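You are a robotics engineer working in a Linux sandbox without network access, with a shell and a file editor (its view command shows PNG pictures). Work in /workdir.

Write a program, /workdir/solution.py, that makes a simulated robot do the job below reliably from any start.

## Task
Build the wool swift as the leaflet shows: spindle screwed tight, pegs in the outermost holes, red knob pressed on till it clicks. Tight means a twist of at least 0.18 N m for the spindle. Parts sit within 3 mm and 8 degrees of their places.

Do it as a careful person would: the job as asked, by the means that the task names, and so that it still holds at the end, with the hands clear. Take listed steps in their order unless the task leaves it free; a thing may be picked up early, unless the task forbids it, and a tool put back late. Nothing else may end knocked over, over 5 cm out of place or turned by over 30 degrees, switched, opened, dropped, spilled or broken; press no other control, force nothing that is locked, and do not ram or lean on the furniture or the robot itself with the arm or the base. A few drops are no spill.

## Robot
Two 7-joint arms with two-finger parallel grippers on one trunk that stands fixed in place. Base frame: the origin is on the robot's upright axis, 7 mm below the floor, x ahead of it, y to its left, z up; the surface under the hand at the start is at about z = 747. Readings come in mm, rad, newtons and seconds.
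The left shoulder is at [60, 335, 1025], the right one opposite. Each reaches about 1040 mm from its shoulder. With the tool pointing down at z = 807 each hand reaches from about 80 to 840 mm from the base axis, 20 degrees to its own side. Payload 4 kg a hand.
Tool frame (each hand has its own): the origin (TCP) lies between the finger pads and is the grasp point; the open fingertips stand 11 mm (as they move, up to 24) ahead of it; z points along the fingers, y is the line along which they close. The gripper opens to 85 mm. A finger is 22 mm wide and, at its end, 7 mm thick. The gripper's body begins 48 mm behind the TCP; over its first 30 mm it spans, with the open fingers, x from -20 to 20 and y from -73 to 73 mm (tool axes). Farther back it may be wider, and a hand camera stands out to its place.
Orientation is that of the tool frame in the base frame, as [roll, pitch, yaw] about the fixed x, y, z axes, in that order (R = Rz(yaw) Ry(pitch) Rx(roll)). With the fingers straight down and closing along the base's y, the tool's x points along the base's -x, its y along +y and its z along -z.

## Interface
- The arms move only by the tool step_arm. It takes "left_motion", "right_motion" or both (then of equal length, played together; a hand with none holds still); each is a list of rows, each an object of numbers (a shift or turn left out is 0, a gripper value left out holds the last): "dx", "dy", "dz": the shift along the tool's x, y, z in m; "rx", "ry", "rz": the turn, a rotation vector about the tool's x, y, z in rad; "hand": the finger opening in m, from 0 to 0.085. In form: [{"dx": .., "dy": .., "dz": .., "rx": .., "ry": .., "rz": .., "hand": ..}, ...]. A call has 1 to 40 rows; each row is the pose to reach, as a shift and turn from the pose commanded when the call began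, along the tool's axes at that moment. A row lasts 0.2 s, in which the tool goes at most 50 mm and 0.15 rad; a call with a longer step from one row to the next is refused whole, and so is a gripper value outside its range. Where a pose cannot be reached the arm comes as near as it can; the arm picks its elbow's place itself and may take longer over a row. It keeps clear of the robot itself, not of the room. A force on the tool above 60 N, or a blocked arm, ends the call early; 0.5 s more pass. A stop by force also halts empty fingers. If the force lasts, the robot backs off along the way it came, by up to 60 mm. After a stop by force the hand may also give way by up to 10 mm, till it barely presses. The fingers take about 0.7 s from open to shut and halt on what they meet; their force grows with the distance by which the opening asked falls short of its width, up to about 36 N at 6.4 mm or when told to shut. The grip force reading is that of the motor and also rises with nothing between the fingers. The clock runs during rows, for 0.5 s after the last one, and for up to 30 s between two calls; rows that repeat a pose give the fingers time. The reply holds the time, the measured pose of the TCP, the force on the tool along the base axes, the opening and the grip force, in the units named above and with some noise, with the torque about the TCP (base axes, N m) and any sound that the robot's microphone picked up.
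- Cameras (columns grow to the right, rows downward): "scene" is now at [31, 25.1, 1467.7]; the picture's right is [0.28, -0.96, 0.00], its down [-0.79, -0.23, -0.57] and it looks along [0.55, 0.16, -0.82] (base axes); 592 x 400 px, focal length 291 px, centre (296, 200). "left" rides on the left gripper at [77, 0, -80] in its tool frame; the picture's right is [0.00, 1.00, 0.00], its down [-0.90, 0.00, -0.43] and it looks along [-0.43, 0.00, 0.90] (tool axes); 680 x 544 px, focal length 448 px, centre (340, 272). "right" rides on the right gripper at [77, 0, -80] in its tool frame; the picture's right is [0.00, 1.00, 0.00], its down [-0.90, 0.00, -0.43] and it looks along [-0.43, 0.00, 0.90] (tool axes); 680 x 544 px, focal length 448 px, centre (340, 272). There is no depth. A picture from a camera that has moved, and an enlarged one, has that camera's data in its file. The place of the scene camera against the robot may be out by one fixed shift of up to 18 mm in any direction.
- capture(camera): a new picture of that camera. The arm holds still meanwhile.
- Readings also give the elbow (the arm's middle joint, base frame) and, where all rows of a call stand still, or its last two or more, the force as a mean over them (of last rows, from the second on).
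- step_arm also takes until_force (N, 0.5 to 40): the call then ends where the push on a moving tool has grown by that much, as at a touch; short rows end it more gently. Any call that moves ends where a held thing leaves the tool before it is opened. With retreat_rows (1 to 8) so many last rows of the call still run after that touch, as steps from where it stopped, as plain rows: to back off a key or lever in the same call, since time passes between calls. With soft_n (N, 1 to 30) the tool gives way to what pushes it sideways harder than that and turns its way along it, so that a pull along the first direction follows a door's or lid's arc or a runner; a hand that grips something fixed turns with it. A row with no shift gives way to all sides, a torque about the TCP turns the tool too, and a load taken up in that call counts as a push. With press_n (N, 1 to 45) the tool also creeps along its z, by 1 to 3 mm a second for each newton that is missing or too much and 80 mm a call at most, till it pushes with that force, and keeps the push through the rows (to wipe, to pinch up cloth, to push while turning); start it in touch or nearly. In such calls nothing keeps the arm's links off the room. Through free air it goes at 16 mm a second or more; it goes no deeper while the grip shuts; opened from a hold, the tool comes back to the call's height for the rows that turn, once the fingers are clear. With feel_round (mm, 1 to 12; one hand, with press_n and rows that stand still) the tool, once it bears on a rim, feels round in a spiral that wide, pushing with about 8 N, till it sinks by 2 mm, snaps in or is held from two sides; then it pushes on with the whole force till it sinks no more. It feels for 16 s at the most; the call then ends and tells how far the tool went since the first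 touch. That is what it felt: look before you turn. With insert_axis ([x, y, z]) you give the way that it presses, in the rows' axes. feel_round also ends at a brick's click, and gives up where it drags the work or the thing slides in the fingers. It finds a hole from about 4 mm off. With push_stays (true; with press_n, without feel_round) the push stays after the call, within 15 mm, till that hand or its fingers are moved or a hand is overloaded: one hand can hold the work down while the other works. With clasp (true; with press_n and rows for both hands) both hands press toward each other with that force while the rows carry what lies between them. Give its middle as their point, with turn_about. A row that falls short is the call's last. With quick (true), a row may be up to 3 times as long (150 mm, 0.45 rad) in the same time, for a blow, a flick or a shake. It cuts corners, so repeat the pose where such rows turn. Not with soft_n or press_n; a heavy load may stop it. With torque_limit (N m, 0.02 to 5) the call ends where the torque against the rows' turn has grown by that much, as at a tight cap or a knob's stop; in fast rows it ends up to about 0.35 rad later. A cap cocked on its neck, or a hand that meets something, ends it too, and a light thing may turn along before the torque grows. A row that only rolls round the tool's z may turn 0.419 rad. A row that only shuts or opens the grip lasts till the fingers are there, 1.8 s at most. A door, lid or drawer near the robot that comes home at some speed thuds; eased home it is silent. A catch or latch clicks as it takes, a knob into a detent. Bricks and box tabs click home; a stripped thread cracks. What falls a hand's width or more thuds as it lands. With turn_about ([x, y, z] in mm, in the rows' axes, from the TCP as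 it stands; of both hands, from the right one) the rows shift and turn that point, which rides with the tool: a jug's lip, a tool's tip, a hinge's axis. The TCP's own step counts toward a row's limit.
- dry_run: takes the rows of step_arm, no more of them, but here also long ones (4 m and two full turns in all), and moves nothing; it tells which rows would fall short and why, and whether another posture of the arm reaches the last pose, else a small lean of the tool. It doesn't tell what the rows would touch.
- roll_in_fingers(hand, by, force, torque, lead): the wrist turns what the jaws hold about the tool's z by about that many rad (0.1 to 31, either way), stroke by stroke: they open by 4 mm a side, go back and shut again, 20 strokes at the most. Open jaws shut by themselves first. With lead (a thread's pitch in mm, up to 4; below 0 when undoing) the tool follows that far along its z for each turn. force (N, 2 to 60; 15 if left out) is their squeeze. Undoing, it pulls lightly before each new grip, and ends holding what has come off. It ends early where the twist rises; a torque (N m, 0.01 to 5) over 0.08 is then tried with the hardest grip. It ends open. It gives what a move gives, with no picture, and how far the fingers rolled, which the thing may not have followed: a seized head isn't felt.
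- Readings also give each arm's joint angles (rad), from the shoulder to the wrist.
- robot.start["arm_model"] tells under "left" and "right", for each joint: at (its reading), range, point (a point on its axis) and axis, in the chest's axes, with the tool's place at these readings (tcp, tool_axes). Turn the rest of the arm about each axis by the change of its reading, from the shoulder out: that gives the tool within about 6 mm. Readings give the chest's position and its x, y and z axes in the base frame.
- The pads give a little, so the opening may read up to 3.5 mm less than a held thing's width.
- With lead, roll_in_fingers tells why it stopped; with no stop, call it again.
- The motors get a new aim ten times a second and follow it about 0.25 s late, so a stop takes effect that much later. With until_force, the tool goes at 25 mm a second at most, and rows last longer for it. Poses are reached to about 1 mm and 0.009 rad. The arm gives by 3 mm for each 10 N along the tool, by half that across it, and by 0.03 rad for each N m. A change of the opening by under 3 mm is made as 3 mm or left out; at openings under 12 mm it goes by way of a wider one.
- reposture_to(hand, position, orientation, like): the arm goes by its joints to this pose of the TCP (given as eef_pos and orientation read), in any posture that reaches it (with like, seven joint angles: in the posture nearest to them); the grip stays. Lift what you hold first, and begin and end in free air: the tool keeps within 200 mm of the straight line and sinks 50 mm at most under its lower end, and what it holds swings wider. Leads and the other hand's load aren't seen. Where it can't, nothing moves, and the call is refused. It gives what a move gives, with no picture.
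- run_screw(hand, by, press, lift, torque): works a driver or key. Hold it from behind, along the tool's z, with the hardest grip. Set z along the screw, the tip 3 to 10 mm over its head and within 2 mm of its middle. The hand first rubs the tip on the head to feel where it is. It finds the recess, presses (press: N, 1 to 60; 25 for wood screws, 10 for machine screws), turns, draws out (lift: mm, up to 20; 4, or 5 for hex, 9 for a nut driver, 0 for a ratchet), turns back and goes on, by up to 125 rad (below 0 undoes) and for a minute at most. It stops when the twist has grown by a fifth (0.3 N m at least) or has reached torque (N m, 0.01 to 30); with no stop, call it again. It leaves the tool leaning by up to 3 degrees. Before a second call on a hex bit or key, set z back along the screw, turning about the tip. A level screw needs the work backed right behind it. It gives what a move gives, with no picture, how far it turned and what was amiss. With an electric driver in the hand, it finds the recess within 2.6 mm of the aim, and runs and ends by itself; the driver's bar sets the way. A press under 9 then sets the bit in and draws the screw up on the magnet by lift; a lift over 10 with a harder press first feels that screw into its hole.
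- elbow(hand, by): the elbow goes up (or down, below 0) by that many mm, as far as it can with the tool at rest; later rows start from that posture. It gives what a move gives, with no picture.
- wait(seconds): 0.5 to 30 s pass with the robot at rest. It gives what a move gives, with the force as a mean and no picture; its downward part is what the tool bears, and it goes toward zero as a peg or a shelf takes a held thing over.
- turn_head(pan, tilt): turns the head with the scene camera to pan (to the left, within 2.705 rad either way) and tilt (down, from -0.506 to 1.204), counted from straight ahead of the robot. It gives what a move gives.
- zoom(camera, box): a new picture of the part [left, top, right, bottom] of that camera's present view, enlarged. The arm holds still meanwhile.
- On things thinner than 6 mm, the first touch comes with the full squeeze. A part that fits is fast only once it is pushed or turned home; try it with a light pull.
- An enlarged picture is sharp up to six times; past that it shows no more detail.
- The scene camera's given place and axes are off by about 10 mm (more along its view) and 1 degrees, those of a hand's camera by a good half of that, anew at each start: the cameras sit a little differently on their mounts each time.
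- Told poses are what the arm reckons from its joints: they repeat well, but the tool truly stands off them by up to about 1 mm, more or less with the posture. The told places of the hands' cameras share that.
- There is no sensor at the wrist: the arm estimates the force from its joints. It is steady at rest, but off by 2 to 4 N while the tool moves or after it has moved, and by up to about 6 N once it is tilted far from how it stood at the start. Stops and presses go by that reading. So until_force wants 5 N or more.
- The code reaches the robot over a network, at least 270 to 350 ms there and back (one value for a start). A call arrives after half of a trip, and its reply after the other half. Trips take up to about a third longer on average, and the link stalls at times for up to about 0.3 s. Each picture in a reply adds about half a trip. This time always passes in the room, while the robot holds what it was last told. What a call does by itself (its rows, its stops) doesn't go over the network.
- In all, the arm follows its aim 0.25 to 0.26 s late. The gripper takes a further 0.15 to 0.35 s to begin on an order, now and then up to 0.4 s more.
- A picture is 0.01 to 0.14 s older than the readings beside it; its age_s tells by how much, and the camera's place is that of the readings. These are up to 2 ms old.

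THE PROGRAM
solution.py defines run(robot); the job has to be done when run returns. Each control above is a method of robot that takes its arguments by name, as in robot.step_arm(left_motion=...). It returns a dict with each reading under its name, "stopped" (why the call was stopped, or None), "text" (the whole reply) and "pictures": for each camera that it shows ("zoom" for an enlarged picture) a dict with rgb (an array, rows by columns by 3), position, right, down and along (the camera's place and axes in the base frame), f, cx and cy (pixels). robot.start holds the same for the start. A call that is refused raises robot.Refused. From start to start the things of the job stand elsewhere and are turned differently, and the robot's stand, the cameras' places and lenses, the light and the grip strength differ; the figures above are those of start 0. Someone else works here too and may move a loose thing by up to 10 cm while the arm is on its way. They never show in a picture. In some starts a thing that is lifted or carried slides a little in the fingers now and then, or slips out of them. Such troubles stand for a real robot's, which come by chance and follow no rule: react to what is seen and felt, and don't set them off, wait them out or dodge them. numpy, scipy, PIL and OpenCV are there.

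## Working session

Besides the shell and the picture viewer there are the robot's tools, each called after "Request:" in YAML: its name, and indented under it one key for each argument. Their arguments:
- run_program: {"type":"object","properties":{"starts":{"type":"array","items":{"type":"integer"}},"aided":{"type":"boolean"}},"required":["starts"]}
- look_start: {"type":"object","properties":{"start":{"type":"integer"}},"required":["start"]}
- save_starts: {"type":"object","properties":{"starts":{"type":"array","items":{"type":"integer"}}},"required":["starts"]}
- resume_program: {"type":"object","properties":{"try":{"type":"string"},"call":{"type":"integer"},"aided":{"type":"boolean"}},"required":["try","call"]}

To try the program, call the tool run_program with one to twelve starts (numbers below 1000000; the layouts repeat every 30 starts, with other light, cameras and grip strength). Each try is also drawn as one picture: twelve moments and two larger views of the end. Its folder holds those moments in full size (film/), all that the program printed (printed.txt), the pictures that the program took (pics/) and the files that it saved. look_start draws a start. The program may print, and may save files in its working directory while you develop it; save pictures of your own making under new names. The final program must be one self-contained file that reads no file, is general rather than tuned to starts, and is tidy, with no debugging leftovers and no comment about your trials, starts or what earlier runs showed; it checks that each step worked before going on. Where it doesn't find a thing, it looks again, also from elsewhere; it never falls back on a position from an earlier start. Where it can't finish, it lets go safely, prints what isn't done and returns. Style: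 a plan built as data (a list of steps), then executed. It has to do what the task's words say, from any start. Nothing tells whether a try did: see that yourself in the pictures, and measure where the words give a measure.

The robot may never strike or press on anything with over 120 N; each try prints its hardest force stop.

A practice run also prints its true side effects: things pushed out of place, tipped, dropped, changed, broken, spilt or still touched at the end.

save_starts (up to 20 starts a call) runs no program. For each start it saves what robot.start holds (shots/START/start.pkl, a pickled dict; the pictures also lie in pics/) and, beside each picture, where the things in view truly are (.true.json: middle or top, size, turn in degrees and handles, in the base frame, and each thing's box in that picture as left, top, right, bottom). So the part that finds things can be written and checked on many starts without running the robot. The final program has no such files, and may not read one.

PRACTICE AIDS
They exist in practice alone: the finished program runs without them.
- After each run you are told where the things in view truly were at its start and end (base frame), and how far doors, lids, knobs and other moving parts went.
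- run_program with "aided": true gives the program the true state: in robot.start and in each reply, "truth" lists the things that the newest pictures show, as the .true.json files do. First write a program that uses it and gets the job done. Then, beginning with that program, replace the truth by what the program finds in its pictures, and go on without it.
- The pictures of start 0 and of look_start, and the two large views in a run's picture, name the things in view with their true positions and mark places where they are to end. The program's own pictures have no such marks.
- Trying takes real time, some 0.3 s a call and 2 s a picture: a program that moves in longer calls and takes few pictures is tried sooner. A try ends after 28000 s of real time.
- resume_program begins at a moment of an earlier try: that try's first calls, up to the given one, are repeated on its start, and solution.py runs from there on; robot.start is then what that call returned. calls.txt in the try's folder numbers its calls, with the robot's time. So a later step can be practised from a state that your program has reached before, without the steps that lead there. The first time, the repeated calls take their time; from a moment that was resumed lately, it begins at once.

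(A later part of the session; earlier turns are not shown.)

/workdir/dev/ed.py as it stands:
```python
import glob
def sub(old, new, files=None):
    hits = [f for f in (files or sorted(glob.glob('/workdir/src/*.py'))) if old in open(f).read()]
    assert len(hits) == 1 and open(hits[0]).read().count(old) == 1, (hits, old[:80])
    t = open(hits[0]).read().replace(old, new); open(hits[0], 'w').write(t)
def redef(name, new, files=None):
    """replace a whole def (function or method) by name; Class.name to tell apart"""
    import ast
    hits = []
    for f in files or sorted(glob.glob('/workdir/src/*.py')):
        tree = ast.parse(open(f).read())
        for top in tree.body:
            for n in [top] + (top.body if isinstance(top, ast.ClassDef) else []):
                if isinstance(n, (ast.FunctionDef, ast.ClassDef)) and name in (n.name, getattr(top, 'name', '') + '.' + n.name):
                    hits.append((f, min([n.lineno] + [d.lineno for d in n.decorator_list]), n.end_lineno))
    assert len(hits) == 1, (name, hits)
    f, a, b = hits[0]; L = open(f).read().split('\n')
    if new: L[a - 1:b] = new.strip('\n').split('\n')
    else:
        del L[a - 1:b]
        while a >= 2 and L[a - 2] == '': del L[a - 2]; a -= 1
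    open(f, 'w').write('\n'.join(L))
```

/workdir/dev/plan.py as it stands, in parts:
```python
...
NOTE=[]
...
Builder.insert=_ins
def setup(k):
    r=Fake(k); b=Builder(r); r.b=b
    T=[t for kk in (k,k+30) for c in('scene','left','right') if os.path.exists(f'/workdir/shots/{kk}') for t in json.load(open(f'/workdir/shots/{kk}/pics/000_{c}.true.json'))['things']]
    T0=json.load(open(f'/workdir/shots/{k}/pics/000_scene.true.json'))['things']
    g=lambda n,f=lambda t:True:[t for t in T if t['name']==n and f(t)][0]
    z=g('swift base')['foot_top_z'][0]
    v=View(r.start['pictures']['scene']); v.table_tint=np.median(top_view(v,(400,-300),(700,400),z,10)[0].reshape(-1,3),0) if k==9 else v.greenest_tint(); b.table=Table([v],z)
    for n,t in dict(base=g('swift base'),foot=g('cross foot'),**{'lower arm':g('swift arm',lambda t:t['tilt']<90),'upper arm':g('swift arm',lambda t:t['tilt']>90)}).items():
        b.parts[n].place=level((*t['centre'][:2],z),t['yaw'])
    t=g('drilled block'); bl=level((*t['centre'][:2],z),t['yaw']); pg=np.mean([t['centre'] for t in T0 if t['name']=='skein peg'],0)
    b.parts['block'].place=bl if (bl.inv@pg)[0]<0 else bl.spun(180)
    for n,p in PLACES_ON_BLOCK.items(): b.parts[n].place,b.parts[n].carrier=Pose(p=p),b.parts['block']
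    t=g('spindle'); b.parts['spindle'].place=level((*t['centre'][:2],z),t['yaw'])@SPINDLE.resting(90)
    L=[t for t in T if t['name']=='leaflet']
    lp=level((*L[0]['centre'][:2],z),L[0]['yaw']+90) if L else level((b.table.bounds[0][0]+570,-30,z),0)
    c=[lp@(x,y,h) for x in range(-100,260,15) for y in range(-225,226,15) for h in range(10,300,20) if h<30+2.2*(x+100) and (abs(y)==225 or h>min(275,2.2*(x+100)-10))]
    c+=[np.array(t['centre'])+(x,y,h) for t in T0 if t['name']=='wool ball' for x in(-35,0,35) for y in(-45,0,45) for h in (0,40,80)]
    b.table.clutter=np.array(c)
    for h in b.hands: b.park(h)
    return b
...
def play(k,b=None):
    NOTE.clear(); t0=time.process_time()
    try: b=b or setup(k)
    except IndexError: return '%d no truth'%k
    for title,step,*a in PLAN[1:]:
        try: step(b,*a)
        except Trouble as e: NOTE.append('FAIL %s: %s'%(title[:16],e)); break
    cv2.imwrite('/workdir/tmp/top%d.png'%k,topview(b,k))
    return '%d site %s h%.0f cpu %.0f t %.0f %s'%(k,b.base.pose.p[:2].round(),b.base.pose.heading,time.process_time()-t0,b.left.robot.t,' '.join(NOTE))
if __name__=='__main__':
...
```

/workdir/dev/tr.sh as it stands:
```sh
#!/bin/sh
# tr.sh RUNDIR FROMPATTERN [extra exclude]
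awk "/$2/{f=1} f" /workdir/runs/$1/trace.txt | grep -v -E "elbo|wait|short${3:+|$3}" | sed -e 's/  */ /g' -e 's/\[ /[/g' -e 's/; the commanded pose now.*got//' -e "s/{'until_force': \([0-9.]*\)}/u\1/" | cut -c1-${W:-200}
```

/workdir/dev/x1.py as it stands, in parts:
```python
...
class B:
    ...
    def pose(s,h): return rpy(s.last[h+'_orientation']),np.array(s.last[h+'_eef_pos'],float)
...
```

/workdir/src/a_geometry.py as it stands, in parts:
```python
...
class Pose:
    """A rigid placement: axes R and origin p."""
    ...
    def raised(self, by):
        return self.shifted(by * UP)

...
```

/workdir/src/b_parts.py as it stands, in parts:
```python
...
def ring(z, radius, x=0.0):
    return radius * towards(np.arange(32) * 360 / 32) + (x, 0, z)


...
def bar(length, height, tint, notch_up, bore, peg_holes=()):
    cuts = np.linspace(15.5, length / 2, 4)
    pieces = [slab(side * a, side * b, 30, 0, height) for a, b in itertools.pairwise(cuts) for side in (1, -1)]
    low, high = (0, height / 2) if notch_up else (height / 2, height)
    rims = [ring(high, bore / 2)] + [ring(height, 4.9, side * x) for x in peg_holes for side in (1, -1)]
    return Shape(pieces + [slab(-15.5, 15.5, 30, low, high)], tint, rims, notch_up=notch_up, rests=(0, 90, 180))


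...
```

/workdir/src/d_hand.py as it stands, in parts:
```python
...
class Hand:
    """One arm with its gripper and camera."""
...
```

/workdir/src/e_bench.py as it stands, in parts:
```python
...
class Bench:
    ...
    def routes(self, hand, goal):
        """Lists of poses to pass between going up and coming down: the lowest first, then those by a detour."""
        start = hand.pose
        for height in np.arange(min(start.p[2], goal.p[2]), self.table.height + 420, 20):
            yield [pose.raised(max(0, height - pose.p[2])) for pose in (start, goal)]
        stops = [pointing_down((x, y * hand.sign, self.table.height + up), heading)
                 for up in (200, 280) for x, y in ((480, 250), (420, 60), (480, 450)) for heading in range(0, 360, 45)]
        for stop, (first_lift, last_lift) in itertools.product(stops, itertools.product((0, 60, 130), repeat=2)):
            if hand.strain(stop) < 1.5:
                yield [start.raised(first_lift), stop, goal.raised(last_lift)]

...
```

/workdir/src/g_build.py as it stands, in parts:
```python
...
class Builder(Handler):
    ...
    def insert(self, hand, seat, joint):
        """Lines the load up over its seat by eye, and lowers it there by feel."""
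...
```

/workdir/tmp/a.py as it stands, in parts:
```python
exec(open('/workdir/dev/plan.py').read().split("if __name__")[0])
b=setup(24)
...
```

```bash
cd /workdir && W=170 sh dev/tr.sh 039_start11 "STEP screw" "see peg|block|washer|knob" | head -24; echo ...;  W=170 sh dev/tr.sh 039_start11 "STEP cross the upper" "see peg|block|washer|knob" | head -60; cat dev/show.py | head -5; python dev/show.py 039_start11:443:upper 039_start11:258:foot
```

```text
191 418 STEP screw the spindle in tight cpu 88
191 418 pick spindle
195 426 see spindle ok 0.96 [466. -436. 760.] h-163.0 t89.3 d [-0.7 -1.9 0.7] [-0.8 -0.3 -0.3] ERR [-1. -0.5 -1.5]
198 434 step l [451.3, -386.6, 769.0] F [0.4, 1.0, -0.5] g 60.3 u8 
200 437 step l [450.4, -386.2, 768.3] F [0.6, 1.8, -0.5] g 37.9 
201 439 picked left [450. -386.2 798. ] h-72.8 t45.7 twist -39/-84
201 439 insert spindle
202 442 FAULT drop spindle [471.8 -374.6 823.3] h-146.6 t83.6
203 445 TROUBLE injected slip
212 459 examine spindle [448.2 -337.4 760.8] True [326.2 -410.5 760. ] h-149.2 t89.5 ERR [-0.6 -0.3 -1.4] yaw -150 tilt 90
220 476 see base ok 0.99 [470.6 16. 740.8] h165.7 t0.0 d [0.5 0.3 -0. ] [0. 0. 0.1] ERR [-0.4 1. -1.2]
220 476 examine base [470.1 15.7 760.8] True [470.6 16. 740.8] h165.7 t0.0 ERR [-0.4 1. -1.2] yaw 166 tilt 0
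225 486 see lower arm ok 1.00 [627.8 289.1 740.8] h178.0 t0.0 d [0.1 -0.1 0. ] [0. 0. 0.] ERR [-1.2 -0.9 -1.2]
225 486 examine lower arm [627.7 289.2 760.8] True [627.8 289.1 740.8] h178.0 t0.0 ERR [-1.2 -0.9 -1.2] yaw -2 tilt 0
228 491 see upper arm ok 1.00 [702.8 365.8 740.8] h-0.2 t0.0 d [-0.1 0.2 0. ] [0. 0. 0.] ERR [-0.2 -1.2 -1.2]
228 491 examine upper arm [703. 365.7 760.8] True [702.8 365.8 740.8] h-0.2 t0.0 ERR [-0.2 -1.2 -1.2] yaw 0 tilt 180
231 498 pick spindle
236 509 see spindle ok 0.94 [326.3 -410.4 759.8] h-149.3 t89.6 d [0.1 0.1 -0.1] [0.1 0.1 -0.1] ERR [-0.4 -0.2 -1.4]
238 516 step l [300.9, -367.1, 769.5] F [1.5, -0.4, -1.3] g 60.3 u8 
239 518 step l [300.7, -366.9, 769.8] F [0.9, -0.3, -1.4] g 37.7 
240 520 picked left [300.1 -367. 800. ] h-58.9 t36.4 twist 11/56
240 520 insert spindle
244 537 see spindle HELD ok 0.95 [489.4 3. 786.1] h15.7 t42.3 d [-0.4 0. 0.1] [-0. -0.2 0. ] ERR [0.5 0.2 -2. ]
244 537 see base ok 0.97 [470.3 15.3 740.8] h165.7 t0.0 d [-0.3 -0.7 -0. ] [0. 0. 0.] ERR [-0.7 0.3 -1.2]
...
398 1037 STEP cross the upper arm over it cpu 106
398 1037 pick upper arm
403 1050 see upper arm ok 0.99 [702.9 366.2 740.8] h-0.3 t0.0 d [0.1 0.5 -0. ] [0. 0. -0.1] ERR [-0.1 -0.8 -1.2]
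405 1057 step l [647.9, 366.4, 766.3] F [-0.6, -0.2, 0.8] g 51.9 u8 
406 1059 step l [647.9, 366.6, 766.2] F [-0.8, 0.4, 0.7] g 30.0 
407 1061 picked left [648.2 366.3 796.3] h-0.1 t0.2 twist -4/-3
407 1061 insert upper arm
408 1067 FAULT drop upper arm [694.5 351.5 1051.6] h-1.4 t0.0
409 1070 step l [639.7, 352.6, 1076.4] F [0.2, -1.6, -0.2] g 0.0 ['heard: thud']
409 1070 TROUBLE injected slip
420 1092 examine upper arm [694.6 351.3 760.8] False ERR [0.6 -44.7 308.7] yaw 1 tilt 0
423 1112 turn r [460.5, -509.8, 1017.2] F [-0.6, -0.6, 0.1] g 85.3 {'pan': 0.05, 'tilt': 0.9} 
433 1140 examine upper arm [694.2 394. 747. ] True [693.3 393.8 757. ] h0.8 t0.7 ERR [-0.7 -2.3 -1. ] yaw 1 tilt 0
438 1158 see base ok 0.99 [468.9 18.4 740.8] h169.8 t0.0 d [0.9 3.6 0.3] [0. 0. -0.] ERR [-0.1 0.4 -1.2]
438 1158 examine base [468. 14.8 760.8] True [468.9 18.4 740.8] h169.8 t0.0 ERR [-0.1 0.4 -1.2] yaw 170 tilt 0
440 1162 pick upper arm
443 1170 see upper arm FAIL 0.26 [693.4 394.9 757.1] h0.8 t0.7 d [0.1 1.1 0.1] [-0. 0. 0.] ERR [-0.6 -1.2 -0.9]
443 1170 TROUBLE the upper arm is not where it was
451 1186 see base ok 1.00 [470.9 17.2 740.8] h169.8 t0.0 d [2. -1.2 0. ] [0. 0. 0.] ERR [1.9 -0.8 -1.2]
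451 1186 examine base [468.9 18.4 760.8] True [470.9 17.2 740.8] h169.8 t0.0 ERR [1.9 -0.8 -1.2] yaw 170 tilt 0
455 1196 see upper arm ok 0.90 [693.3 394.5 757.2] h0.8 t0.7 d [0.1 0.6 0.2] [0. -0. -0.] ERR [-0.7 -1.6 -0.8]
455 1196 examine upper arm [693.3 393.7 760.8] True [693.3 394.5 757.2] h0.8 t0.7 ERR [-0.7 -1.6 -0.8] yaw 1 tilt 0
460 1207 pick upper arm
463 1216 see upper arm FAIL 0.26 [693.5 395. 757.1] h0.8 t0.7 d [0.1 0.5 -0.1] [0. 0. 0.] ERR [-0.5 -1.1 -0.9]
463 1216 TROUBLE the upper arm is not where it was
467 1223 see base ok 0.99 [468.8 17.1 740.8] h169.8 t0.0 d [-2.1 -0.1 -0. ] [0. 0. 0.] ERR [-0.2 -0.9 -1.2]
467 1223 examine base [470.9 17.2 760.8] True [468.8 17.1 740.8] h169.8 t0.0 ERR [-0.2 -0.9 -1.2] yaw 170 tilt 0
475 1242 see upper arm ok 0.89 [694.2 394.8 757.2] h0.7 t0.7 d [0.8 0.4 0. ] [0. -0. -0.] ERR [0.2 -1.3 -0.8]
475 1242 examine upper arm [693.3 394.4 760.8] True [694.2 394.8 757.2] h0.7 t0.7 ERR [0.2 -1.3 -0.8] yaw 1 tilt 0
478 1251 pick upper arm
481 1260 see upper arm ok 0.46 [694.1 394.9 757.2] h0.8 t0.7 d [-0. 0.1 -0. ] [0. 0. 0.1] ERR [0.1 -1.2 -0.8]
484 1268 step l [658.5, 394.0, 765.9] F [1.0, -1.4, -1.4] g 52.4 u8 
486 1271 step l [659.2, 394.4, 766.9] F [1.1, -1.6, -1.2] g 30.0 
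487 1272 picked left [659.4 395. 797.1] h1.1 t0.6 twist -11/-5
491 1285 see upper arm HELD FAIL 0.54 [511. 94.4 957. ] h1.7 t89.7 d [42. 0.1 -6.3] [0. 1.8 -0.1] 
497 1311 step r [524.7, 61.9, 956.8] F [1.4, 1.7, -0.7] g 30.0 
499 1315 insert upper arm
504 1341 see upper arm HELD ok 0.97 [547.5 62.1 846.7] h154.6 t0.3 d [1.5 -0.3 0.3] [-0. -0.2 -0.1] ERR [-0.5 -0.9 -1.3]
504 1341 see lower arm ok 0.95 [469.6 16.8 807.7] h64.6 t0.3 d [0.8 -0.3 -0.1] [-0.3 0.1 0.1] ERR [-0.4 -1.1 -1.3]
509 1354 step r [418.1, 41.7, 833.1] F [-0.2, -1.1, 0.4] g 30.0 u7.0 ["stopped in row 19 (right hand): touch"]
510 1355 step r [418.0, 41.6, 832.4] F [-2.1, -1.2, 6.1] g 30.0 u7.0 
510 1355 inserted [418. 41.6 832.4] h-25.6 t0.5 [0.6 -0.7]
515 1364 see lower arm ok 1.00 [469.1 14.9 807.6] h64.8 t0.8 d [-0.5 -1.9 -0.1] [-0.5 0.2 0.2] ERR [0.1 -3. -1.4]
515 1364 see upper arm ok 0.87 [469.1 14.9 806.7] h154.5 t0.0 d [-0. -0. -1.] [-0. -0. -0.1] ERR [0.1 -3.1 -2.3]
515 1364 MEASURE upper arm [0.1 -1. ]
515 1364 STEP stand clear cpu 164
520 1375 END cpu 164
"""show.py RUN:CALL:NAME ... : draws the recorded fit (pose) of these checks"""
exec(open('/workdir/dev/lib.py').read())
ims=[]
for a in sys.argv[1:]:
    run,n,name,*opt=a.split(':')
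```

View /workdir/tmp/m.png

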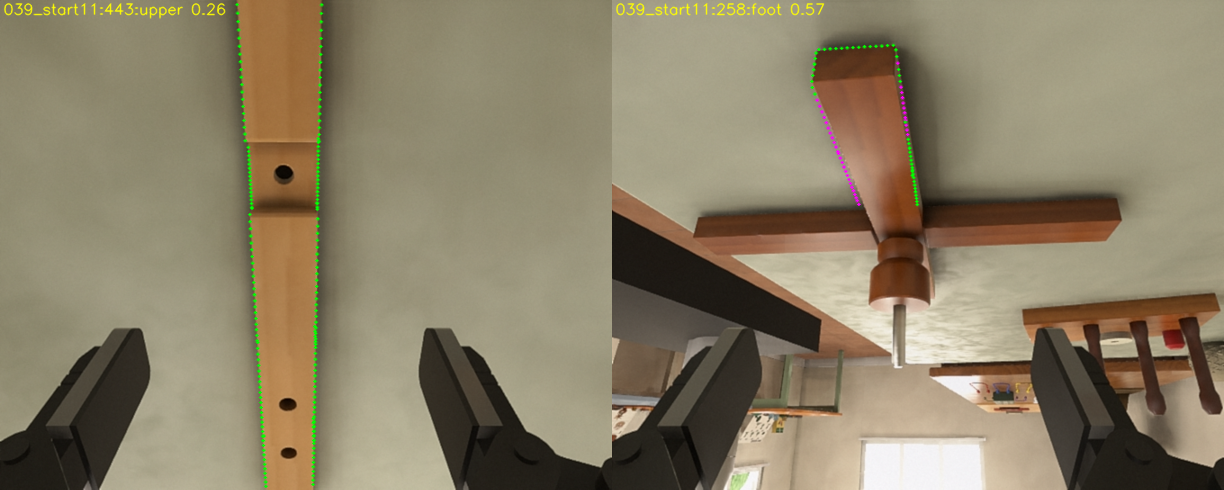

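```bash
cd /workdir && W=170 sh dev/tr.sh 039_start11 "^244 " "see peg|block|washer|knob|arm" | head -32; cat src/c_vision.py
```

```text
244 537 see spindle HELD ok 0.95 [489.4 3. 786.1] h15.7 t42.3 d [-0.4 0. 0.1] [-0. -0.2 0. ] ERR [0.5 0.2 -2. ]
244 537 see base ok 0.97 [470.3 15.3 740.8] h165.7 t0.0 d [-0.3 -0.7 -0. ] [0. 0. 0.] ERR [-0.7 0.3 -1.2]
244 537 see foot ok 0.99 [470.5 15.4 740.8] h-104.4 t0.0 d [0.2 0.1 0. ] [0. 0. -0.] ERR [-0.5 0.4 -1.2]
249 548 step l [467.9, 25.2, 808.8] F [1.2, 1.3, 0.6] g 37.7 u6 ["stopped in row 6 (left hand): touch"]
250 550 step l [467.7, 25.0, 808.4] F [0.8, 1.4, -0.8] g 37.2 u6 ["stopped in row 4 (left hand): touch"]
252 570 step l [464.7, 30.0, 796.6] F [-0.5, -5.0, 6.6] g 36.8 {'press_n': 8, 'feel_round': 5} ['the left tool went since the first touch: [-3.2, 4.7, -3.7]']
253 571 step l [464.7, 30.0, 796.5] F [-1.7, -4.5, 8.4] g 36.8 u6 
253 571 inserted [464.7 30. 796.5] h106.7 t54.5 [5. -3.9]
258 579 see foot FAIL 0.57 [464.2 18.6 740.7] h-100.1 t0.0 d [-6.3 3.2 -0.1] [0. 0. 4.2] ERR [-4.8 -1.4 -1.3]
258 579 TROUBLE the foot is not where it was
272 610 see base ok 0.98 [468.1 20.1 740.8] h171.1 t0.0 d [-2.4 4.7 0. ] [0. 0. 5.5] ERR [-0.9 -0.9 -1.2]
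272 610 examine base [470.5 15.4 760.8] True [468.1 20.1 740.8] h171.1 t0.0 ERR [-0.9 -0.9 -1.2] yaw 171 tilt 0
282 633 see foot ok 0.99 [468.2 18.6 740.9] h-98.8 t0.0 d [0.1 -1.5 0.1] [0. 0. 0.1] ERR [-0.8 -1.4 -1.1]
285 641 step l [486.9, 140.8, 768.2] F [2.7, 0.2, 0.2] g 52.4 u8 
286 643 step l [487.0, 140.9, 768.5] F [2.9, 0.2, 0.2] g 30.0 
290 650 see base ok 0.92 [468.3 18.8 740.8] h171.2 t0.0 d [0.1 0.2 -0.1] [0. 0. 0.1] ERR [-0.7 -2.2 -1.2]
290 650 see foot ok 0.98 [469.3 18.3 740.8] h-99.1 t0.0 d [1. -0.6 -0. ] [0. 0. -0.4] ERR [0.3 -1.7 -1.2]
293 659 step r [468.8, 18.7, 804.6] F [1.1, -0.8, 1.2] g 60.3 u8 
298 666 step r [468.6, 19.0, 805.5] F [1.4, 3.0, 0.7] g 37.9 
299 731 roll r [469.0, 19.2, 803.7] F [0.2, 0.4, -0.5] g 56.8 {'hand': 'right', 'by': 18, 'force': 15, 'torque': 0.3, 'lead': 1.0} ['fingers rolled: 15.184', 'strokes: 6'
300 792 roll r [468.0, 19.4, 801.7] F [0.2, -0.9, 0.0] g 56.8 {'hand': 'right', 'by': 18, 'force': 15, 'torque': 0.3, 'lead': 1.0} ['fingers rolled: 12.566', 'strokes: 5'
301 816 roll r [468.0, 19.0, 802.6] F [-0.1, -0.2, -0.4] g 56.0 {'hand': 'right', 'by': 18, 'force': 15, 'torque': 0.3, 'lead': 1.0} ['fingers rolled: 0.471', 'strokes: 2
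314 846 step r [654.3, -322.1, 784.1] F [0.5, -0.8, 1.3] g 56.0 u8 
315 848 step r [654.5, -322.3, 784.7] F [0.4, -0.8, 1.3] g 42.0 
316 850 picked right [654.3 -322.3 814.5] h-85.1 t0.1 twist -77/-86
320 863 see base ok 1.00 [469.5 19.7 740.8] h170.0 t0.0 d [0.2 1.4 0. ] [0. 0. -1.2] ERR [0.5 -0.3 -1.2]
320 863 see foot ok 0.99 [469.6 19.5 740.8] h-98.8 t0.0 d [0.1 -0.1 -0. ] [0. 0. 1.5] ERR [0.6 -0.5 -1.2]
327 879 step r [470.1, 18.9, 822.7] F [0.3, 0.3, 2.4] g 42.0 u7.0 ["stopped in row 31 (right hand): touch"]
328 881 step r [470.1, 18.8, 822.7] F [-0.1, 0.4, 1.4] g 42.0 u7.0 ["stopped in row 4 (right hand): touch"]
328 881 inserted [470.1 18.8 822.7] h19.8 t0.6 [0.9 0.2]
333 890 see base ok 0.94 [469.2 17.1 740.7] h169.9 t0.0 d [-0.4 -2.4 -0.1] [0. 0. -0.1] ERR [0.2 -1.9 -1.3]
333 890 see foot ok 0.89 [468.1 17.2 740.7] h-98.9 t0.0 d [-1. 0.1 0. ] [0. 0. -0.] ERR [-0.9 -1.8 -1.3]


# ---------------------------------------------------------------- seeing

FOUND = 0.7         # the share of an outline that has to lie on a picture's edges
STILL_THERE = 0.45  # the same, for a thing that is seen where it should be
EDGE_BIAS = 0.3     # pixels by which outlines look shrunk


class View:
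    """A picture and its camera."""

    def __init__(self, picture):
        axes = np.column_stack([picture[k] for k in ("right", "down", "along")])
        self.eye = Pose(Rotation.from_matrix(axes).as_matrix(), picture["position"])
        self.f, self.centre = picture["f"], np.array([picture["cx"], picture["cy"]]) - 0.5
        self.image = cv2.GaussianBlur(np.asarray(picture["rgb"], np.float32) ** 1.5, (0, 0), 0.7) + 1
        self.size = np.array(self.image.shape[1::-1])
        self.table_tint, self.covers = 0.0, []

    def project(self, points):
        local = self.eye.inv @ points
        return self.f * local[..., :2] / np.maximum(local[..., 2:], 1e-3) + self.centre

    def faces(self, points):
        return ((points - self.eye.p) @ self.eye.z).min() > 15

    def shows(self, points, covers=()):
        """Which points are in the picture and not hidden."""
        pixels = self.project(points)
        seen = ((pixels > 3) & (pixels < self.size - 4)).all(-1)
        for cover in [*self.covers, *covers]:
            seen[seen] = ~cover.hides(self.eye.p, points[seen])
        return seen

    def share_shown(self, points, centre, covers):
        """The share of the points that is seen, where those near the centre count most."""
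        return np.average(self.shows(points, covers), weights=(norm(points - centre) + 10) ** -2)

    def light(self, pixels):
        return cv2.remap(self.image, np.clip(pixels, -1, 9999).astype(np.float32), None, cv2.INTER_LINEAR,
                         borderMode=cv2.BORDER_REPLICATE)

    def tints(self, pixels):
        """Redness, yellowness and brightness beside the table's, at a table of pixels."""
        return tints_of(self.light(pixels)) - self.table_tint

    def greenest_tint(self):
        """The tint of the table, which is the least red of the bright things."""
        tints = tints_of(cv2.blur(self.image, (7, 7))[::7, ::7].reshape(-1, 3))
        tints = tints[tints[:, 2] > np.percentile(tints[:, 2], 90) - 0.5]
        return np.median(tints[tints[:, 0] < np.percentile(tints[:, 0], 10) + 0.025], 0)


def tints_of(light):
    return np.log(light ** (2 / 3) + 10) @ TINT_AXES


def unlikeness(tints, model):
    return norm((tints - model[0]) / model[1])


def likeness(tints, model):
    return 1 / (1 + (unlikeness(tints, model) / 2.1) ** 8)


def along_loop(loop, pixels, spacing):
    """Evenly spaced points of a closed loop, with its outward normals in the picture."""
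    sides = np.roll(pixels, -1, 0) - pixels
    run = np.r_[0, np.cumsum(norm(sides))]
    at = np.arange(spacing / 2, run[-1], spacing)
    k = np.searchsorted(run, at) - 1
    share = (at - run[k]) / (run[k + 1] - run[k])
    normals = unit(sides[k, ::-1] * (1, -1))
    normals *= np.sign(np.sum(normals * (pixels[k] - pixels.mean(0))))
    return loop[k] + share[:, None] * (np.roll(loop, -1, 0)[k] - loop[k]), normals


def outline(shape, pose, view, covers):
    """Points on the visible silhouette and hole rims, normals away from the material, and which are rims."""
    mask = np.zeros(view.size[::-1], np.uint8)
    found = [(np.zeros((0, 3)), np.zeros((0, 2)))]
    for corners in filter(view.faces, (pose @ piece for piece in shape.pieces)):
        pixels = view.project(corners)
        hull = cv2.convexHull(pixels.astype(np.float32), returnPoints=False)[:, 0]
        cv2.fillConvexPoly(mask, np.round(pixels[hull] * 16).astype(np.int32), 1, shift=4)
        found.append(along_loop(corners[hull], pixels[hull], np.clip(norm(np.ptp(pixels, axis=0)) / 25, 2, 9)))
    edges = sum(len(points) for points, _ in found)
    found += [along_loop(rim, view.project(rim), 2.0) for rim in filter(view.faces, (pose @ r for r in shape.rims))]
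    points, normals = map(np.vstack, zip(*found))
    is_rim = np.arange(len(points)) >= edges
    normals[is_rim] *= -1
    x, y = np.clip(np.round(view.project(points) + 2 * normals), 0, view.size - 1).astype(int).T
    keep = mask[y, x] == 0
    keep[is_rim] = view.shows(points[is_rim], [Cover(pose, shape.boxes)])
    keep[keep] = view.shows(points[keep], [*covers, Cover(pose, shape.boxes[len(shape.pieces):], np.inf)])
    return points[keep], normals[keep], is_rim[keep]


def find_edges(view, points, normals, is_rim, tint, reach):
    """How far along each normal the material really ends (pixels), and how clearly (0 to 1)."""
    pixels, normals = view.project(points)[:, None], normals[:, None]
    stray = np.where(is_rim[:, None], HOLE_STRAY, tint[1])[:, None]
    steps = np.arange(-reach - 3, reach + 4)
    tints = view.tints(pixels + steps[:, None] * normals)
    inner, outer = tints[:, :-6], tints[:, 6:]
    drop = (inner - outer) / HOLE_STRAY
    leaving = np.where(is_rim[:, None], norm(drop) + drop[..., 2], unlikeness(outer, tint) - unlikeness(inner, tint))
    change = norm((tints[:, 4:-2] - tints[:, 2:-4]) / stray)
    clarity = likeness(inner, tint) * np.clip(leaving / 0.7, 0, 1) * change ** 2 / (change ** 2 + 0.25)
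    best = np.argmax(clarity * (1 - 0.25 * (steps[3:-3] / reach) ** 2), 1)

    near = (best - reach)[:, None] + np.linspace(-3, 3, 25)
    colours = view.light(pixels + near[..., None] * normals)
    colours = colours / colours.mean(1, keepdims=True) @ TINT_AXES / stray
    colours -= colours[:, -1:]
    material = np.sum(colours * colours[:, :1], -1) / (norm(colours[:, :1]) ** 2 + 1e-6)
    halfway = near[:, 0] + 0.25 * (np.clip(3 * material - 1, 0, 1).sum(1) - 0.5)
    return halfway + EDGE_BIAS, clarity[np.arange(len(best)), best]


def compare(shape, pose, view, covers, frame, reach):
    """How far the picture's edges lie off the outline, how clear they are, and how the outline would move
    (pixels) if the shape were nudged in the frame's axes or looked a little fatter."""
    points, normals, is_rim = outline(shape, pose, view, covers)
    if len(points) < 10:
        return None
    local = view.eye.inv @ points
    depth = local[:, 2:]
    pull = view.f / depth * np.c_[normals, -np.sum(normals * local[:, :2] / depth, 1)] @ view.eye.R.T @ frame.R
    fatter = np.hypot(1 if shape.is_round else 0.2, 0.2 * view.f / depth)
    slopes = np.c_[pull, np.cross(frame.inv @ points, pull), fatter]
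    return *find_edges(view, points, normals, is_rim, shape.tint, reach), slopes


@dataclass
class Match:
    """Where a thing was seen, and which share of its outline agrees with that."""
    pose: Pose = None
    support: float = 0.0


def fit(shape, guess, views, slack, covers=(), frame=None, reach=12):
    """Moves a shape from the guess till its outline lies on the edges in the pictures.

    slack tells how far it may be off along and about the axes of the frame, which is given in the shape's own.
    """
    frame = frame or guess.inv @ level(guess @ shape.middle, guess.heading)
    spread = np.r_[slack[:3], np.radians(slack[3:]), 1]
    state = np.zeros(7)
    for reach in [max(3, round(reach * 0.7 ** k)) for k in (0, 0, 1, 2, 3, 4, 6, 8)] + [2]:
        pose = guess @ frame.nudged((state * spread)[:6]) @ frame.inv
        found = [compare(shape, pose, view, covers, pose @ frame, reach) for view in views]
        if None in found or min(clarity.mean() for _, clarity, _ in found) < 0.1:
            return Match(guess)
        offsets, clarity, slopes = map(np.concatenate, zip(*found))
        offsets -= state[6] * slopes[:, 6]
        step, scaled = np.zeros(7), slopes * spread
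        # Neighbouring points err alike, so many tell little more than a dozen.
        weights = clarity / max(reach, 3) / (1 + clarity.sum() / len(views) / 12)
        for scale in np.maximum(1.0, reach / np.array([1, 1.5, 2, 3])):
            weighed = scaled.T * weights / (1 + ((offsets - scaled @ step) / scale) ** 2) ** 2
            step = np.linalg.solve(weighed @ scaled + np.eye(7), weighed @ offsets - state)
        state += step
    agrees = (abs(offsets) < np.maximum(1.6, 0.5 * norm(slopes[:, :3]))) & (clarity > 0.25)
    shares = [part.mean() for part in np.split(agrees, np.cumsum([len(each[0]) for each in found[:-1]], dtype=int))]
    # A bar's long edges agree wherever it is slid along them, so the looser of x and y needs support of its own.
    ways = unit(slopes[:, :2])[:, spread[:2] >= max(1, *spread[:2])] ** 2
    return Match(pose, min([*shares, *(0.15 + agrees @ ways / (ways.sum(0) + 3))]))


def best_match(matches, enough=0.85):
    """The best of the matches; it looks no further once one is good enough."""
    best = Match()
    for match in matches:
        best = max(match, best, key=lambda m: m.support)
        if best.support >= enough:
            break
    return best


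def nearby(slack):
    """Shifts to start a fit from, the smallest first."""
    shifts = itertools.product(*[(0, -1.5 * s, 1.5 * s) if s >= 3 else (0,) for s in slack[:3]])
    return sorted(np.array(list(shifts)), key=norm)


def tool_in_picture(view, tool):
    """Where the picture shows the tool, by the black rubber faces of its open fingers."""
    rim = [(11, -26, 0), *((6.7, 7.2, 0) + 4.3 * towards(np.linspace(0, 90, 6)))]
    pad = np.array([(side * x, y, z) for x, z, _ in rim for side in (1, -1) for y in (42.75, 44.35)])
    pads, roots = Shape([pad, pad * (1, -1, 1)], BLACK), np.array([[(-15, -50, -30), (15, 50, -22)]])

    def fit_pads(match):
        for reach in (30, 10):
            match = fit(pads, match.pose, [view], (5, 5, 5, 1, 1, 1), [Cover(match.pose, roots)], Pose(), reach)
        return match

    return best_match(fit_pads(Match(tool @ Pose(p=shift))) for shift in nearby((4, 4, 4)))


def camera_error(views, bars, shift):
    """What puts a camera right, so that its views show the bars where they are; the shift does so roughly."""
    whole = Shape([bar.pose @ piece for bar in bars for piece in bar.shape.pieces], DARK_WOOD)
    views = sorted(views, key=lambda view: -view.shows(whole.corners).sum())[:2]
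    pose = Pose(p=-shift)
    for reach in (20, 10):
        pose = fit(whole, pose, views, (20, 20, 20, 2, 2, 2), frame=views[0].eye, reach=reach).pose
    return pose.inv


def shows_notch(view, shape, pose):
    """Whether the upper face of a bar is broken by the dark lines of a notch."""
    x, y = np.meshgrid(np.arange(-40, 40, 0.5), (-9, -7, 7, 9))
    light = view.tints(view.project(pose @ np.dstack([x, y, 0 * x + shape.size[2] * (pose.tilt < 90)])))[..., 2]
    dips = ndimage.uniform_filter1d(ndimage.grey_closing(light, (1, 90)) - light, 4)
    return np.sort(dips[:, 30:130].max(1))[1] > 0.11


def recognise(shape, guess, views, slack, covers):
    """A fit in which the notch counts too, since a bar's outline is much the same either way up."""
    match = fit(shape, guess, views, slack, covers)
    if shape.notch_up is not None and abs(match.pose.z[2]) > 0.7:
        is_up = shape.notch_up == (match.pose.tilt < 90)
        if all(shows_notch(view, shape, match.pose) != is_up for view in views):
            match.support *= 0.4
    return match


def top_view(view, low, high, height, cell):
    """The tints on a level plane, on a grid from low to high (x, y), where they are seen, and the grid."""
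    x, y = np.mgrid[low[0]:high[0]:cell, low[1]:high[1]:cell]
    grid = np.dstack([x, y, np.full(x.shape, height)])
    return view.tints(view.project(grid)), view.shows(grid), grid


class Table:
    """The table top as some views show it, and the other things that stand on it, as points to keep off."""
    LOW, HIGH, CELL = np.array([100, -950]), np.array([1300, 1000]), 5.0

    def __init__(self, views, height, covers=()):
        self.height = height
        bare = other = False
        for view in views:
            tints, seen, grid = top_view(view, self.LOW, self.HIGH, height, self.CELL)
            bare = bare | seen & (unlikeness(cv2.blur(tints, (3, 3)), BARE_TABLE) < 1)
            other = other | view.shows(grid, covers)
        labels, count = ndimage.label(ndimage.binary_opening(bare, iterations=2))
        if not count:
            raise Trouble("the table is not in sight")
        cells = np.argwhere(labels.T == 1 + np.argmax(np.bincount(labels.ravel())[1:])).astype(np.int32)
        top = cv2.fillConvexPoly(np.zeros(bare.shape, np.uint8), cv2.convexHull(cells), 1)
        self.inset = ndimage.distance_transform_edt(top) * self.CELL
        self.bounds = grid[top > 0].min(0), grid[top > 0].max(0)
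        whole = np.flatnonzero(top.sum(1) > 0.95 * top.sum(1).max())
        self.left_edge = grid[whole, -1 - top[whole, ::-1].argmax(1), :2].T
        other = ndimage.binary_opening(other & ~bare & (self.inset > 20), np.ones((9, 9)))
        # Such a thing may rise as steeply as the leaflet does from its front edge, right up to its sides.
        rise = ndimage.maximum_filter(20 + 2.2 * self.CELL * np.cumsum(other, 0), (3, 25))
        rise, heights = rise * ndimage.maximum_filter(other, (3, 7)), np.arange(10, 300, 20)
        solid = rise[::3, ::3, None] > heights
        self.clutter = (grid[::3, ::3, None] + heights[:, None] * UP)[solid & ~ndimage.binary_erosion(solid)]

    def settled(self, shape, pose):
        """The pose, made to lie right on the table if it nearly does."""
        flat = level(pose.p, pose.heading) if pose.tilt < 8 else pose
        gap = (flat @ shape.corners)[:, 2].min() - self.height
        return flat.raised(-gap) if gap < 3 else pose

    def bears(self, points, margin=0.0):
        """Which points lie over the table, so far from its edges."""
        cells = np.clip((points[..., :2] - self.LOW) / self.CELL + 0.5, 0, np.array(self.inset.shape) - 1).astype(int)
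        return self.inset[cells[..., 0], cells[..., 1]] > margin


def likely_places(shape, rest, view, table, bounds, covers):
    """Level frames, on the table or on what covers it, in which something of this footprint and colour may rest."""
    cell, middle = 2.0 if shape.is_round else 3.0, rest @ shape.middle
    tints, seen, grid = top_view(view, *bounds, table.height + middle[2], cell)
    like = np.where(seen, likeness(tints, shape.tint), 0.3).astype(np.float32)
    half = int(norm(shape.size) / 2 / cell) + 8
    best, headings = np.zeros(like.shape), np.zeros(like.shape)
    for heading in range(0, 180, 12 if shape.is_round else 2):
        stamp = np.zeros((2 * half + 1,) * 2, np.uint8)
        for piece in shape.pieces:
            flat = (level((0, 0, 0), heading) @ rest @ piece)[:, 1::-1] / cell + half
            cv2.fillConvexPoly(stamp, cv2.convexHull(np.round(flat * 16).astype(np.int32)), 1, shift=4)
        away = cv2.distanceTransform(1 - stamp, cv2.DIST_L2, 3) * cell
        around = (away > 4) & (away < 14)
        for half_turns in (0, 1) if shape.is_round else (0,):
            score = cv2.filter2D(like, -1, np.rot90(stamp / stamp.sum() - around / around.sum(), 2 * half_turns))
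            headings[score > best] = heading + 180 * half_turns
            best = np.maximum(best, score)
    peaks = (best == ndimage.maximum_filter(best, 15)) & (best > 0.2)
    peaks[peaks] = table.bears(grid[peaks])
    places = []
    for k in np.argsort(-best[peaks]):
        ray = view.eye.p - grid[peaks][k]
        lifted = grid[peaks][k] + np.outer(range(0, 100, 10), ray / ray[2])
        places += [level(point - middle, headings[peaks][k]) for point in lifted[view.shows(lifted, covers)][:1]]
    return places[:5]


def search(part, view, table, bounds, covers):
    """Matches of a loose part that lies somewhere on the table in this picture, the best first."""
    shape, matches = part.shape, []
    for roll in shape.rests if part.place else shape.rests[:1]:
        rest = shape.resting(roll)
        slack = (8, 8, 12, 6, 6 * (roll != 90), 15) if shape.is_round else (8, 8, 15, 0, 3, 4)
        slides = [Pose(p=(x, 0, 0)) for x in ((0,) if shape.is_round else (0, 20, -20, 40, -40))]
        for place in likely_places(shape, rest, view, table, bounds, covers):
            for guess in [place.spun(end) @ rest for end in ((0, 180) if roll == 90 else (0,))]:
                matches.append(best_match(recognise(shape, guess @ slide, [view], slack, covers) for slide in slides))
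    return sorted(matches, key=lambda match: -match.support)


def triangulate(shape, sightings, views, covers):
    """The best match in two views of a part that was sighted in the first, and may lie or lean on something."""
    def matches(rise, pitch):
        for pose in sightings:
            middle = pose @ shape.middle
            ray, across = views[0].eye.p - middle, pose.x if shape.is_round else pose.y
            guess = Pose(turn(np.radians(pitch) * across), middle + rise / ray[2] * ray) @ pose.shifted(-middle)
            yield recognise(shape, guess, views, (8, 8, 8, 8 if shape.is_round else 3, 8, 10), covers)

    steep = 25 if shape.is_round else 8
    return best_match(best_match(matches(rise, pitch), enough=1)
                      for pitch in (0, steep, -steep) for rise in (0, 10, -10, 20, 30, 45))
```

```bash
cd /workdir && cat > tmp/e.py <<'E'
import sys; sys.path.insert(0,'/workdir/dev')
from ed import *
sub('''    rims = [ring(high, bore / 2)] + [ring(height, 4.9, side * x) for x in peg_holes for side in (1, -1)]''',
'''    rims = [ring(z, bore / 2) for z in (high, low)]
    rims += [ring(z, 4.9, side * x) for z in (height, 0) for x in peg_holes for side in (1, -1)]''')
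sub('''def setup(k):''','''HIGH={}
_f=Hand.follow
def _follow(s,path,**o):
    if s.load:
        z=max((p@s.load.place@s.load.shape.corners)[:,2].min() for p in path)-s.robot.b.table.height
        HIGH[s.load.name]=max(HIGH.get(s.load.name,0),z)
    return _f(s,path,**o)
Hand.follow=_follow
def setup(k):''',['/workdir/dev/plan.py'])
sub("NOTE.clear();","NOTE.clear(); HIGH.clear();",['/workdir/dev/plan.py'])
sub("' '.join(NOTE))","' '.join(NOTE)+' H '+' '.join('%s%d'%(n[0],z) for n,z in HIGH.items()))",['/workdir/dev/plan.py'])
E
python tmp/e.py; export OMP_NUM_THREADS=1 OPENBLAS_NUM_THREADS=1; timeout 570 python dev/plan.py
```

```text
0 site [440. 180.] h0 cpu 28 t 573 relay spindle leanl45 H b35 f50 s70 w150 l130 u122 k150 p103 p103 p103 p103
1 site [545.  75.] h-165 cpu 31 t 656 relay foot relay spindle leanl45 H f38 b35 s70 w150 l310 u122 k130 p103 p103 p103 p103
2 site [455.  45.] h75 cpu 26 t 570 relay foot leanr70 H f38 b35 s170 w150 l114 u310 k130 p103 p103 p103 p103
3 site [440. -30.] h-15 cpu 24 t 562 leanl45 H b35 f38 s70 w150 l114 u122 k130 p136 p136 p136 p103
4 site [485.  30.] h-30 cpu 29 t 634 relay foot leanr54 H f38 b35 s170 w150 l270 u122 k150 p103 p103 p103 p103
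5 site [470.  30.] h-15 cpu 29 t 589 relay spindle leanl45 H b35 f38 s130 w150 l130 u121 k150 p103 p103 p103 p103
6 site [455.  45.] h45 cpu 29 t 590 relay spindle leanl54 H s58 b35 f110 w150 l310 u230 k150 p103 p103 p103 p103
7 site [440.  75.] h-15 cpu 26 t 551 leanr45 H b35 f38 s130 w150 l114 u210 k130 p103 p103 p103 p103
8 site [455. -15.] h45 cpu 24 t 552 leanl45 H b35 f38 s70 w150 l310 u122 k130 p103 p103 p103 p103
9 site [575.  45.] h15 cpu 27 t 626 relay foot relay spindle leanl45 H f38 b50 s40 w150 l169 u121 k130 p103 p103 p103 p103
10 site [380. 180.] h150 cpu 25 t 523 leanl54 H b35 f38 s72 w150 l114 u122 k150 p135 p103 p103 p103
11 site [485.  15.] h165 cpu 24 t 547 leanl45 H b35 f38 s40 w150 l210 u270 k150 p103 p103 p103 p103
12 site [380. 165.] h-45 cpu 24 t 551 leanr54 H b35 f38 s70 w150 l114 u210 k130 p103 p103 p103 p103
13 site [455. -30.] h45 cpu 28 t 569 relay spindle leanl54 H s58 b35 f310 w150 l230 u230 k149 p103 p103 p103 p103
14 site [485.  30.] h-165 cpu 24 t 571 leanl54 H b35 f38 s58 w150 l230 u121 k130 p103 p103 p103 p103
15 site [425. -15.] h60 cpu 27 t 596 relay spindle leanl45 H b35 f310 s69 w150 l270 u210 k130 p103 p103 p103 p103
16 site [530.  60.] h120 cpu 27 t 563 relay foot leanr70 via:spindle H f38 b35 s163 w150 l114 u121 k130 p103 p103 p103 p103
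17 site [470.  15.] h105 cpu 29 t 587 relay spindle leanl45 H b35 f38 s70 w150 l210 u122 k150 p103 p136 p103 p103
18 site [425.  60.] h75 cpu 26 t 564 leanr45 H b35 f38 s150 w150 l114 u122 k130 p103 p103 p103 p103
19 site [575.  15.] h-75 cpu 31 t 579 relay spindle leanl54 H b35 f38 s58 w150 l114 u170 k150 p103 p103 p103 p103
20 site [395.  60.] h15 cpu 28 t 631 relay spindle leanl45 H b35 f70 s70 w150 l310 u210 k150 p103 p103 p103 p103
21 site [395. -60.] h-45 cpu 29 t 589 relay spindle leanr45 via:peg 1 H b35 f38 s90 w150 l310 u270 k130 p211 p103 p103 p103
22 site [470.  75.] h-30 cpu 24 t 559 leanl45 H b35 f38 s50 w150 l114 u122 k150 p103 p103 p103 p103
23 site [470.  45.] h-30 cpu 28 t 601 relay spindle leanl45 H b35 f38 s50 w150 l114 u122 k130 p103 p103 p103 p103
24 site [455.  90.] h150 cpu 25 t 557 leanl54 H b35 f38 s69 w150 l114 u121 k150 p103 p103 p103 p103
25 site [470.  30.] h-120 cpu 29 t 616 relay foot relay spindle leanl54 H f38 b50 s70 w150 l310 u122 k150 p103 p103 p103 p103
26 site [410. 180.] h75 cpu 23 t 535 leanr70 H b35 f38 s36 w150 l114 u130 k150 p103 p136 p103 p103
27 site [395. 150.] h165 cpu 27 t 605 relay foot leanr45 H f210 b35 s130 w150 l114 u170 k150 p103 p103 p103 p103
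28 site [440.  45.] h75 cpu 24 t 555 leanl54 H b35 f38 s58 w150 l114 u122 k130 p103 p103 p103 p103
29 site [410.  30.] h60 cpu 31 t 612 relay foot relay spindle leanr45 H f38 b35 s150 w150 l170 u122 k130 p103 p103 p103 p103
```

```bash
cd /workdir && cat > tmp/e.py <<'E'
import sys; sys.path.insert(0,'/workdir/dev')
from ed import *
sub('''            yield [pose.raised(max(0, height - pose.p[2])) for pose in (start, goal)]
''','''            a, b = (pose.raised(max(0, height - pose.p[2])) for pose in (start, goal))
            yield [a, b]
            # A load is rather drawn in, where it has room to turn, than lifted high.
            way = [a, *hand.way(a, b)]
            marks = [way[len(way) // 2], a, b] if hand.load else []
            for back, aim, place in itertools.product((0, 70, 140, 210), marks, marks):
                yield [a, Pose(aim.R, place.p - (back, 0, 0)), b]
''')
E
python tmp/e.py; export OMP_NUM_THREADS=1 OPENBLAS_NUM_THREADS=1; timeout 570 python dev/plan.py 1 2 4 6 7 8 11 12 13 14 15 17 20 21 25 27
```

```text
1 site [545.  75.] h-165 cpu 42 t 663 relay foot relay spindle via:spindle leanl45 via:spindle via:washer via:lower arm via:upper arm via:upper arm via:knob via:peg 1 via:peg 2 via:peg 3 via:peg 4 H f38 b35 s62 w114 l170 u121 k114 p103 p103 p103 p103
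2 site [455.  45.] h75 cpu 41 t 567 relay foot leanr70 via:spindle via:washer via:lower arm via:upper arm via:upper arm via:knob via:peg 2 via:peg 3 via:peg 4 H f38 b35 s110 w114 l114 u122 k114 p103 p103 p103 p103
4 site [485.  30.] h-30 cpu 38 t 630 relay foot leanr54 via:spindle via:spindle via:washer via:lower arm via:upper arm via:upper arm via:knob via:peg 1 via:peg 2 via:peg 3 via:peg 4 H f38 b35 s50 w114 l114 u122 k114 p103 p103 p103 p103
6 site [455.  45.] h45 cpu 36 t 582 relay spindle via:foot leanl54 via:spindle via:washer via:lower arm via:upper arm via:upper arm via:knob via:peg 1 via:peg 2 via:peg 3 via:peg 4 H s42 b35 f38 w114 l114 u122 k114 p103 p103 p103 p103
7 site [440.  75.] h-15 cpu 43 t 557 leanr45 via:spindle via:washer via:lower arm via:upper arm via:upper arm via:knob via:peg 1 via:peg 3 via:peg 4 H b35 f38 s50 w130 l114 u122 k130 p103 p103 p103 p103
8 site [455. -15.] h45 cpu 36 t 551 leanl45 via:spindle via:washer via:lower arm via:upper arm via:upper arm via:knob via:peg 1 via:peg 2 via:peg 3 via:peg 4 H b35 f38 s46 w114 l114 u122 k114 p103 p103 p103 p103
11 site [485.  15.] h165 cpu 40 t 548 leanl45 via:washer via:lower arm via:upper arm via:upper arm via:knob via:peg 1 via:peg 2 via:peg 3 via:peg 4 H b35 f38 s40 w114 l114 u122 k114 p103 p103 p103 p103
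12 site [380. 165.] h-45 cpu 38 t 559 leanr54 via:spindle via:washer via:lower arm via:upper arm via:upper arm via:knob via:peg 1 via:peg 2 via:peg 3 via:peg 4 H b35 f38 s70 w114 l114 u122 k114 p103 p103 p103 p103
13 site [455. -30.] h45 cpu 47 t 563 relay spindle via:foot leanl54 via:spindle via:washer via:lower arm via:upper arm via:upper arm via:knob via:peg 1 via:peg 2 via:peg 3 via:peg 4 H s42 b35 f38 w150 l114 u122 k129 p103 p103 p103 p103
14 site [485.  30.] h-165 cpu 43 t 585 leanl54 via:spindle via:spindle via:washer via:lower arm via:upper arm via:upper arm via:knob via:peg 1 via:peg 2 via:peg 3 via:peg 4 H b35 f38 s42 w114 l114 u121 k114 p103 p103 p103 p103
15 site [425. -15.] h60 cpu 43 t 601 via:foot relay spindle leanl45 via:spindle via:washer via:lower arm via:upper arm via:upper arm via:knob via:peg 1 via:peg 3 via:peg 4 H b35 f310 s62 w130 l114 u122 k130 p103 p103 p103 p103
17 site [470.  15.] h105 cpu 40 t 590 relay spindle leanl45 via:spindle via:washer via:lower arm via:upper arm via:upper arm via:knob via:peg 1 via:peg 2 via:peg 3 via:peg 4 H b35 f38 s49 w130 l114 u121 k130 p103 p103 p103 p103
20 site [395.  60.] h15 cpu 44 t 626 via:foot relay spindle leanl45 via:spindle via:washer via:lower arm via:upper arm via:upper arm via:knob via:peg 1 H b35 f70 s50 w150 l114 u122 k150 p103 p103 p103 p103
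21 site [395. -60.] h-45 cpu 39 t 585 relay spindle via:spindle leanr45 via:spindle via:washer via:lower arm via:upper arm via:upper arm via:knob via:peg 1 via:peg 2 via:peg 3 via:peg 4 H b35 f38 s90 w150 l310 u122 k130 p103 p103 p103 p103
25 site [470.  30.] h-120 cpu 37 t 612 relay foot via:base relay spindle leanl54 via:spindle via:spindle via:washer via:lower arm via:upper arm via:upper arm via:knob via:peg 1 via:peg 2 via:peg 3 via:peg 4 H f38 b35 s50 w114 l114 u121 k114 p103 p103 p103 p103
27 site [395. 150.] h165 cpu 36 t 604 relay foot via:foot via:foot leanr45 via:spindle via:washer via:lower arm via:upper arm via:upper arm via:knob via:peg 1 via:peg 2 via:peg 3 via:peg 4 H f109 b35 s62 w114 l114 u122 k114 p103 p103 p103 p103
```

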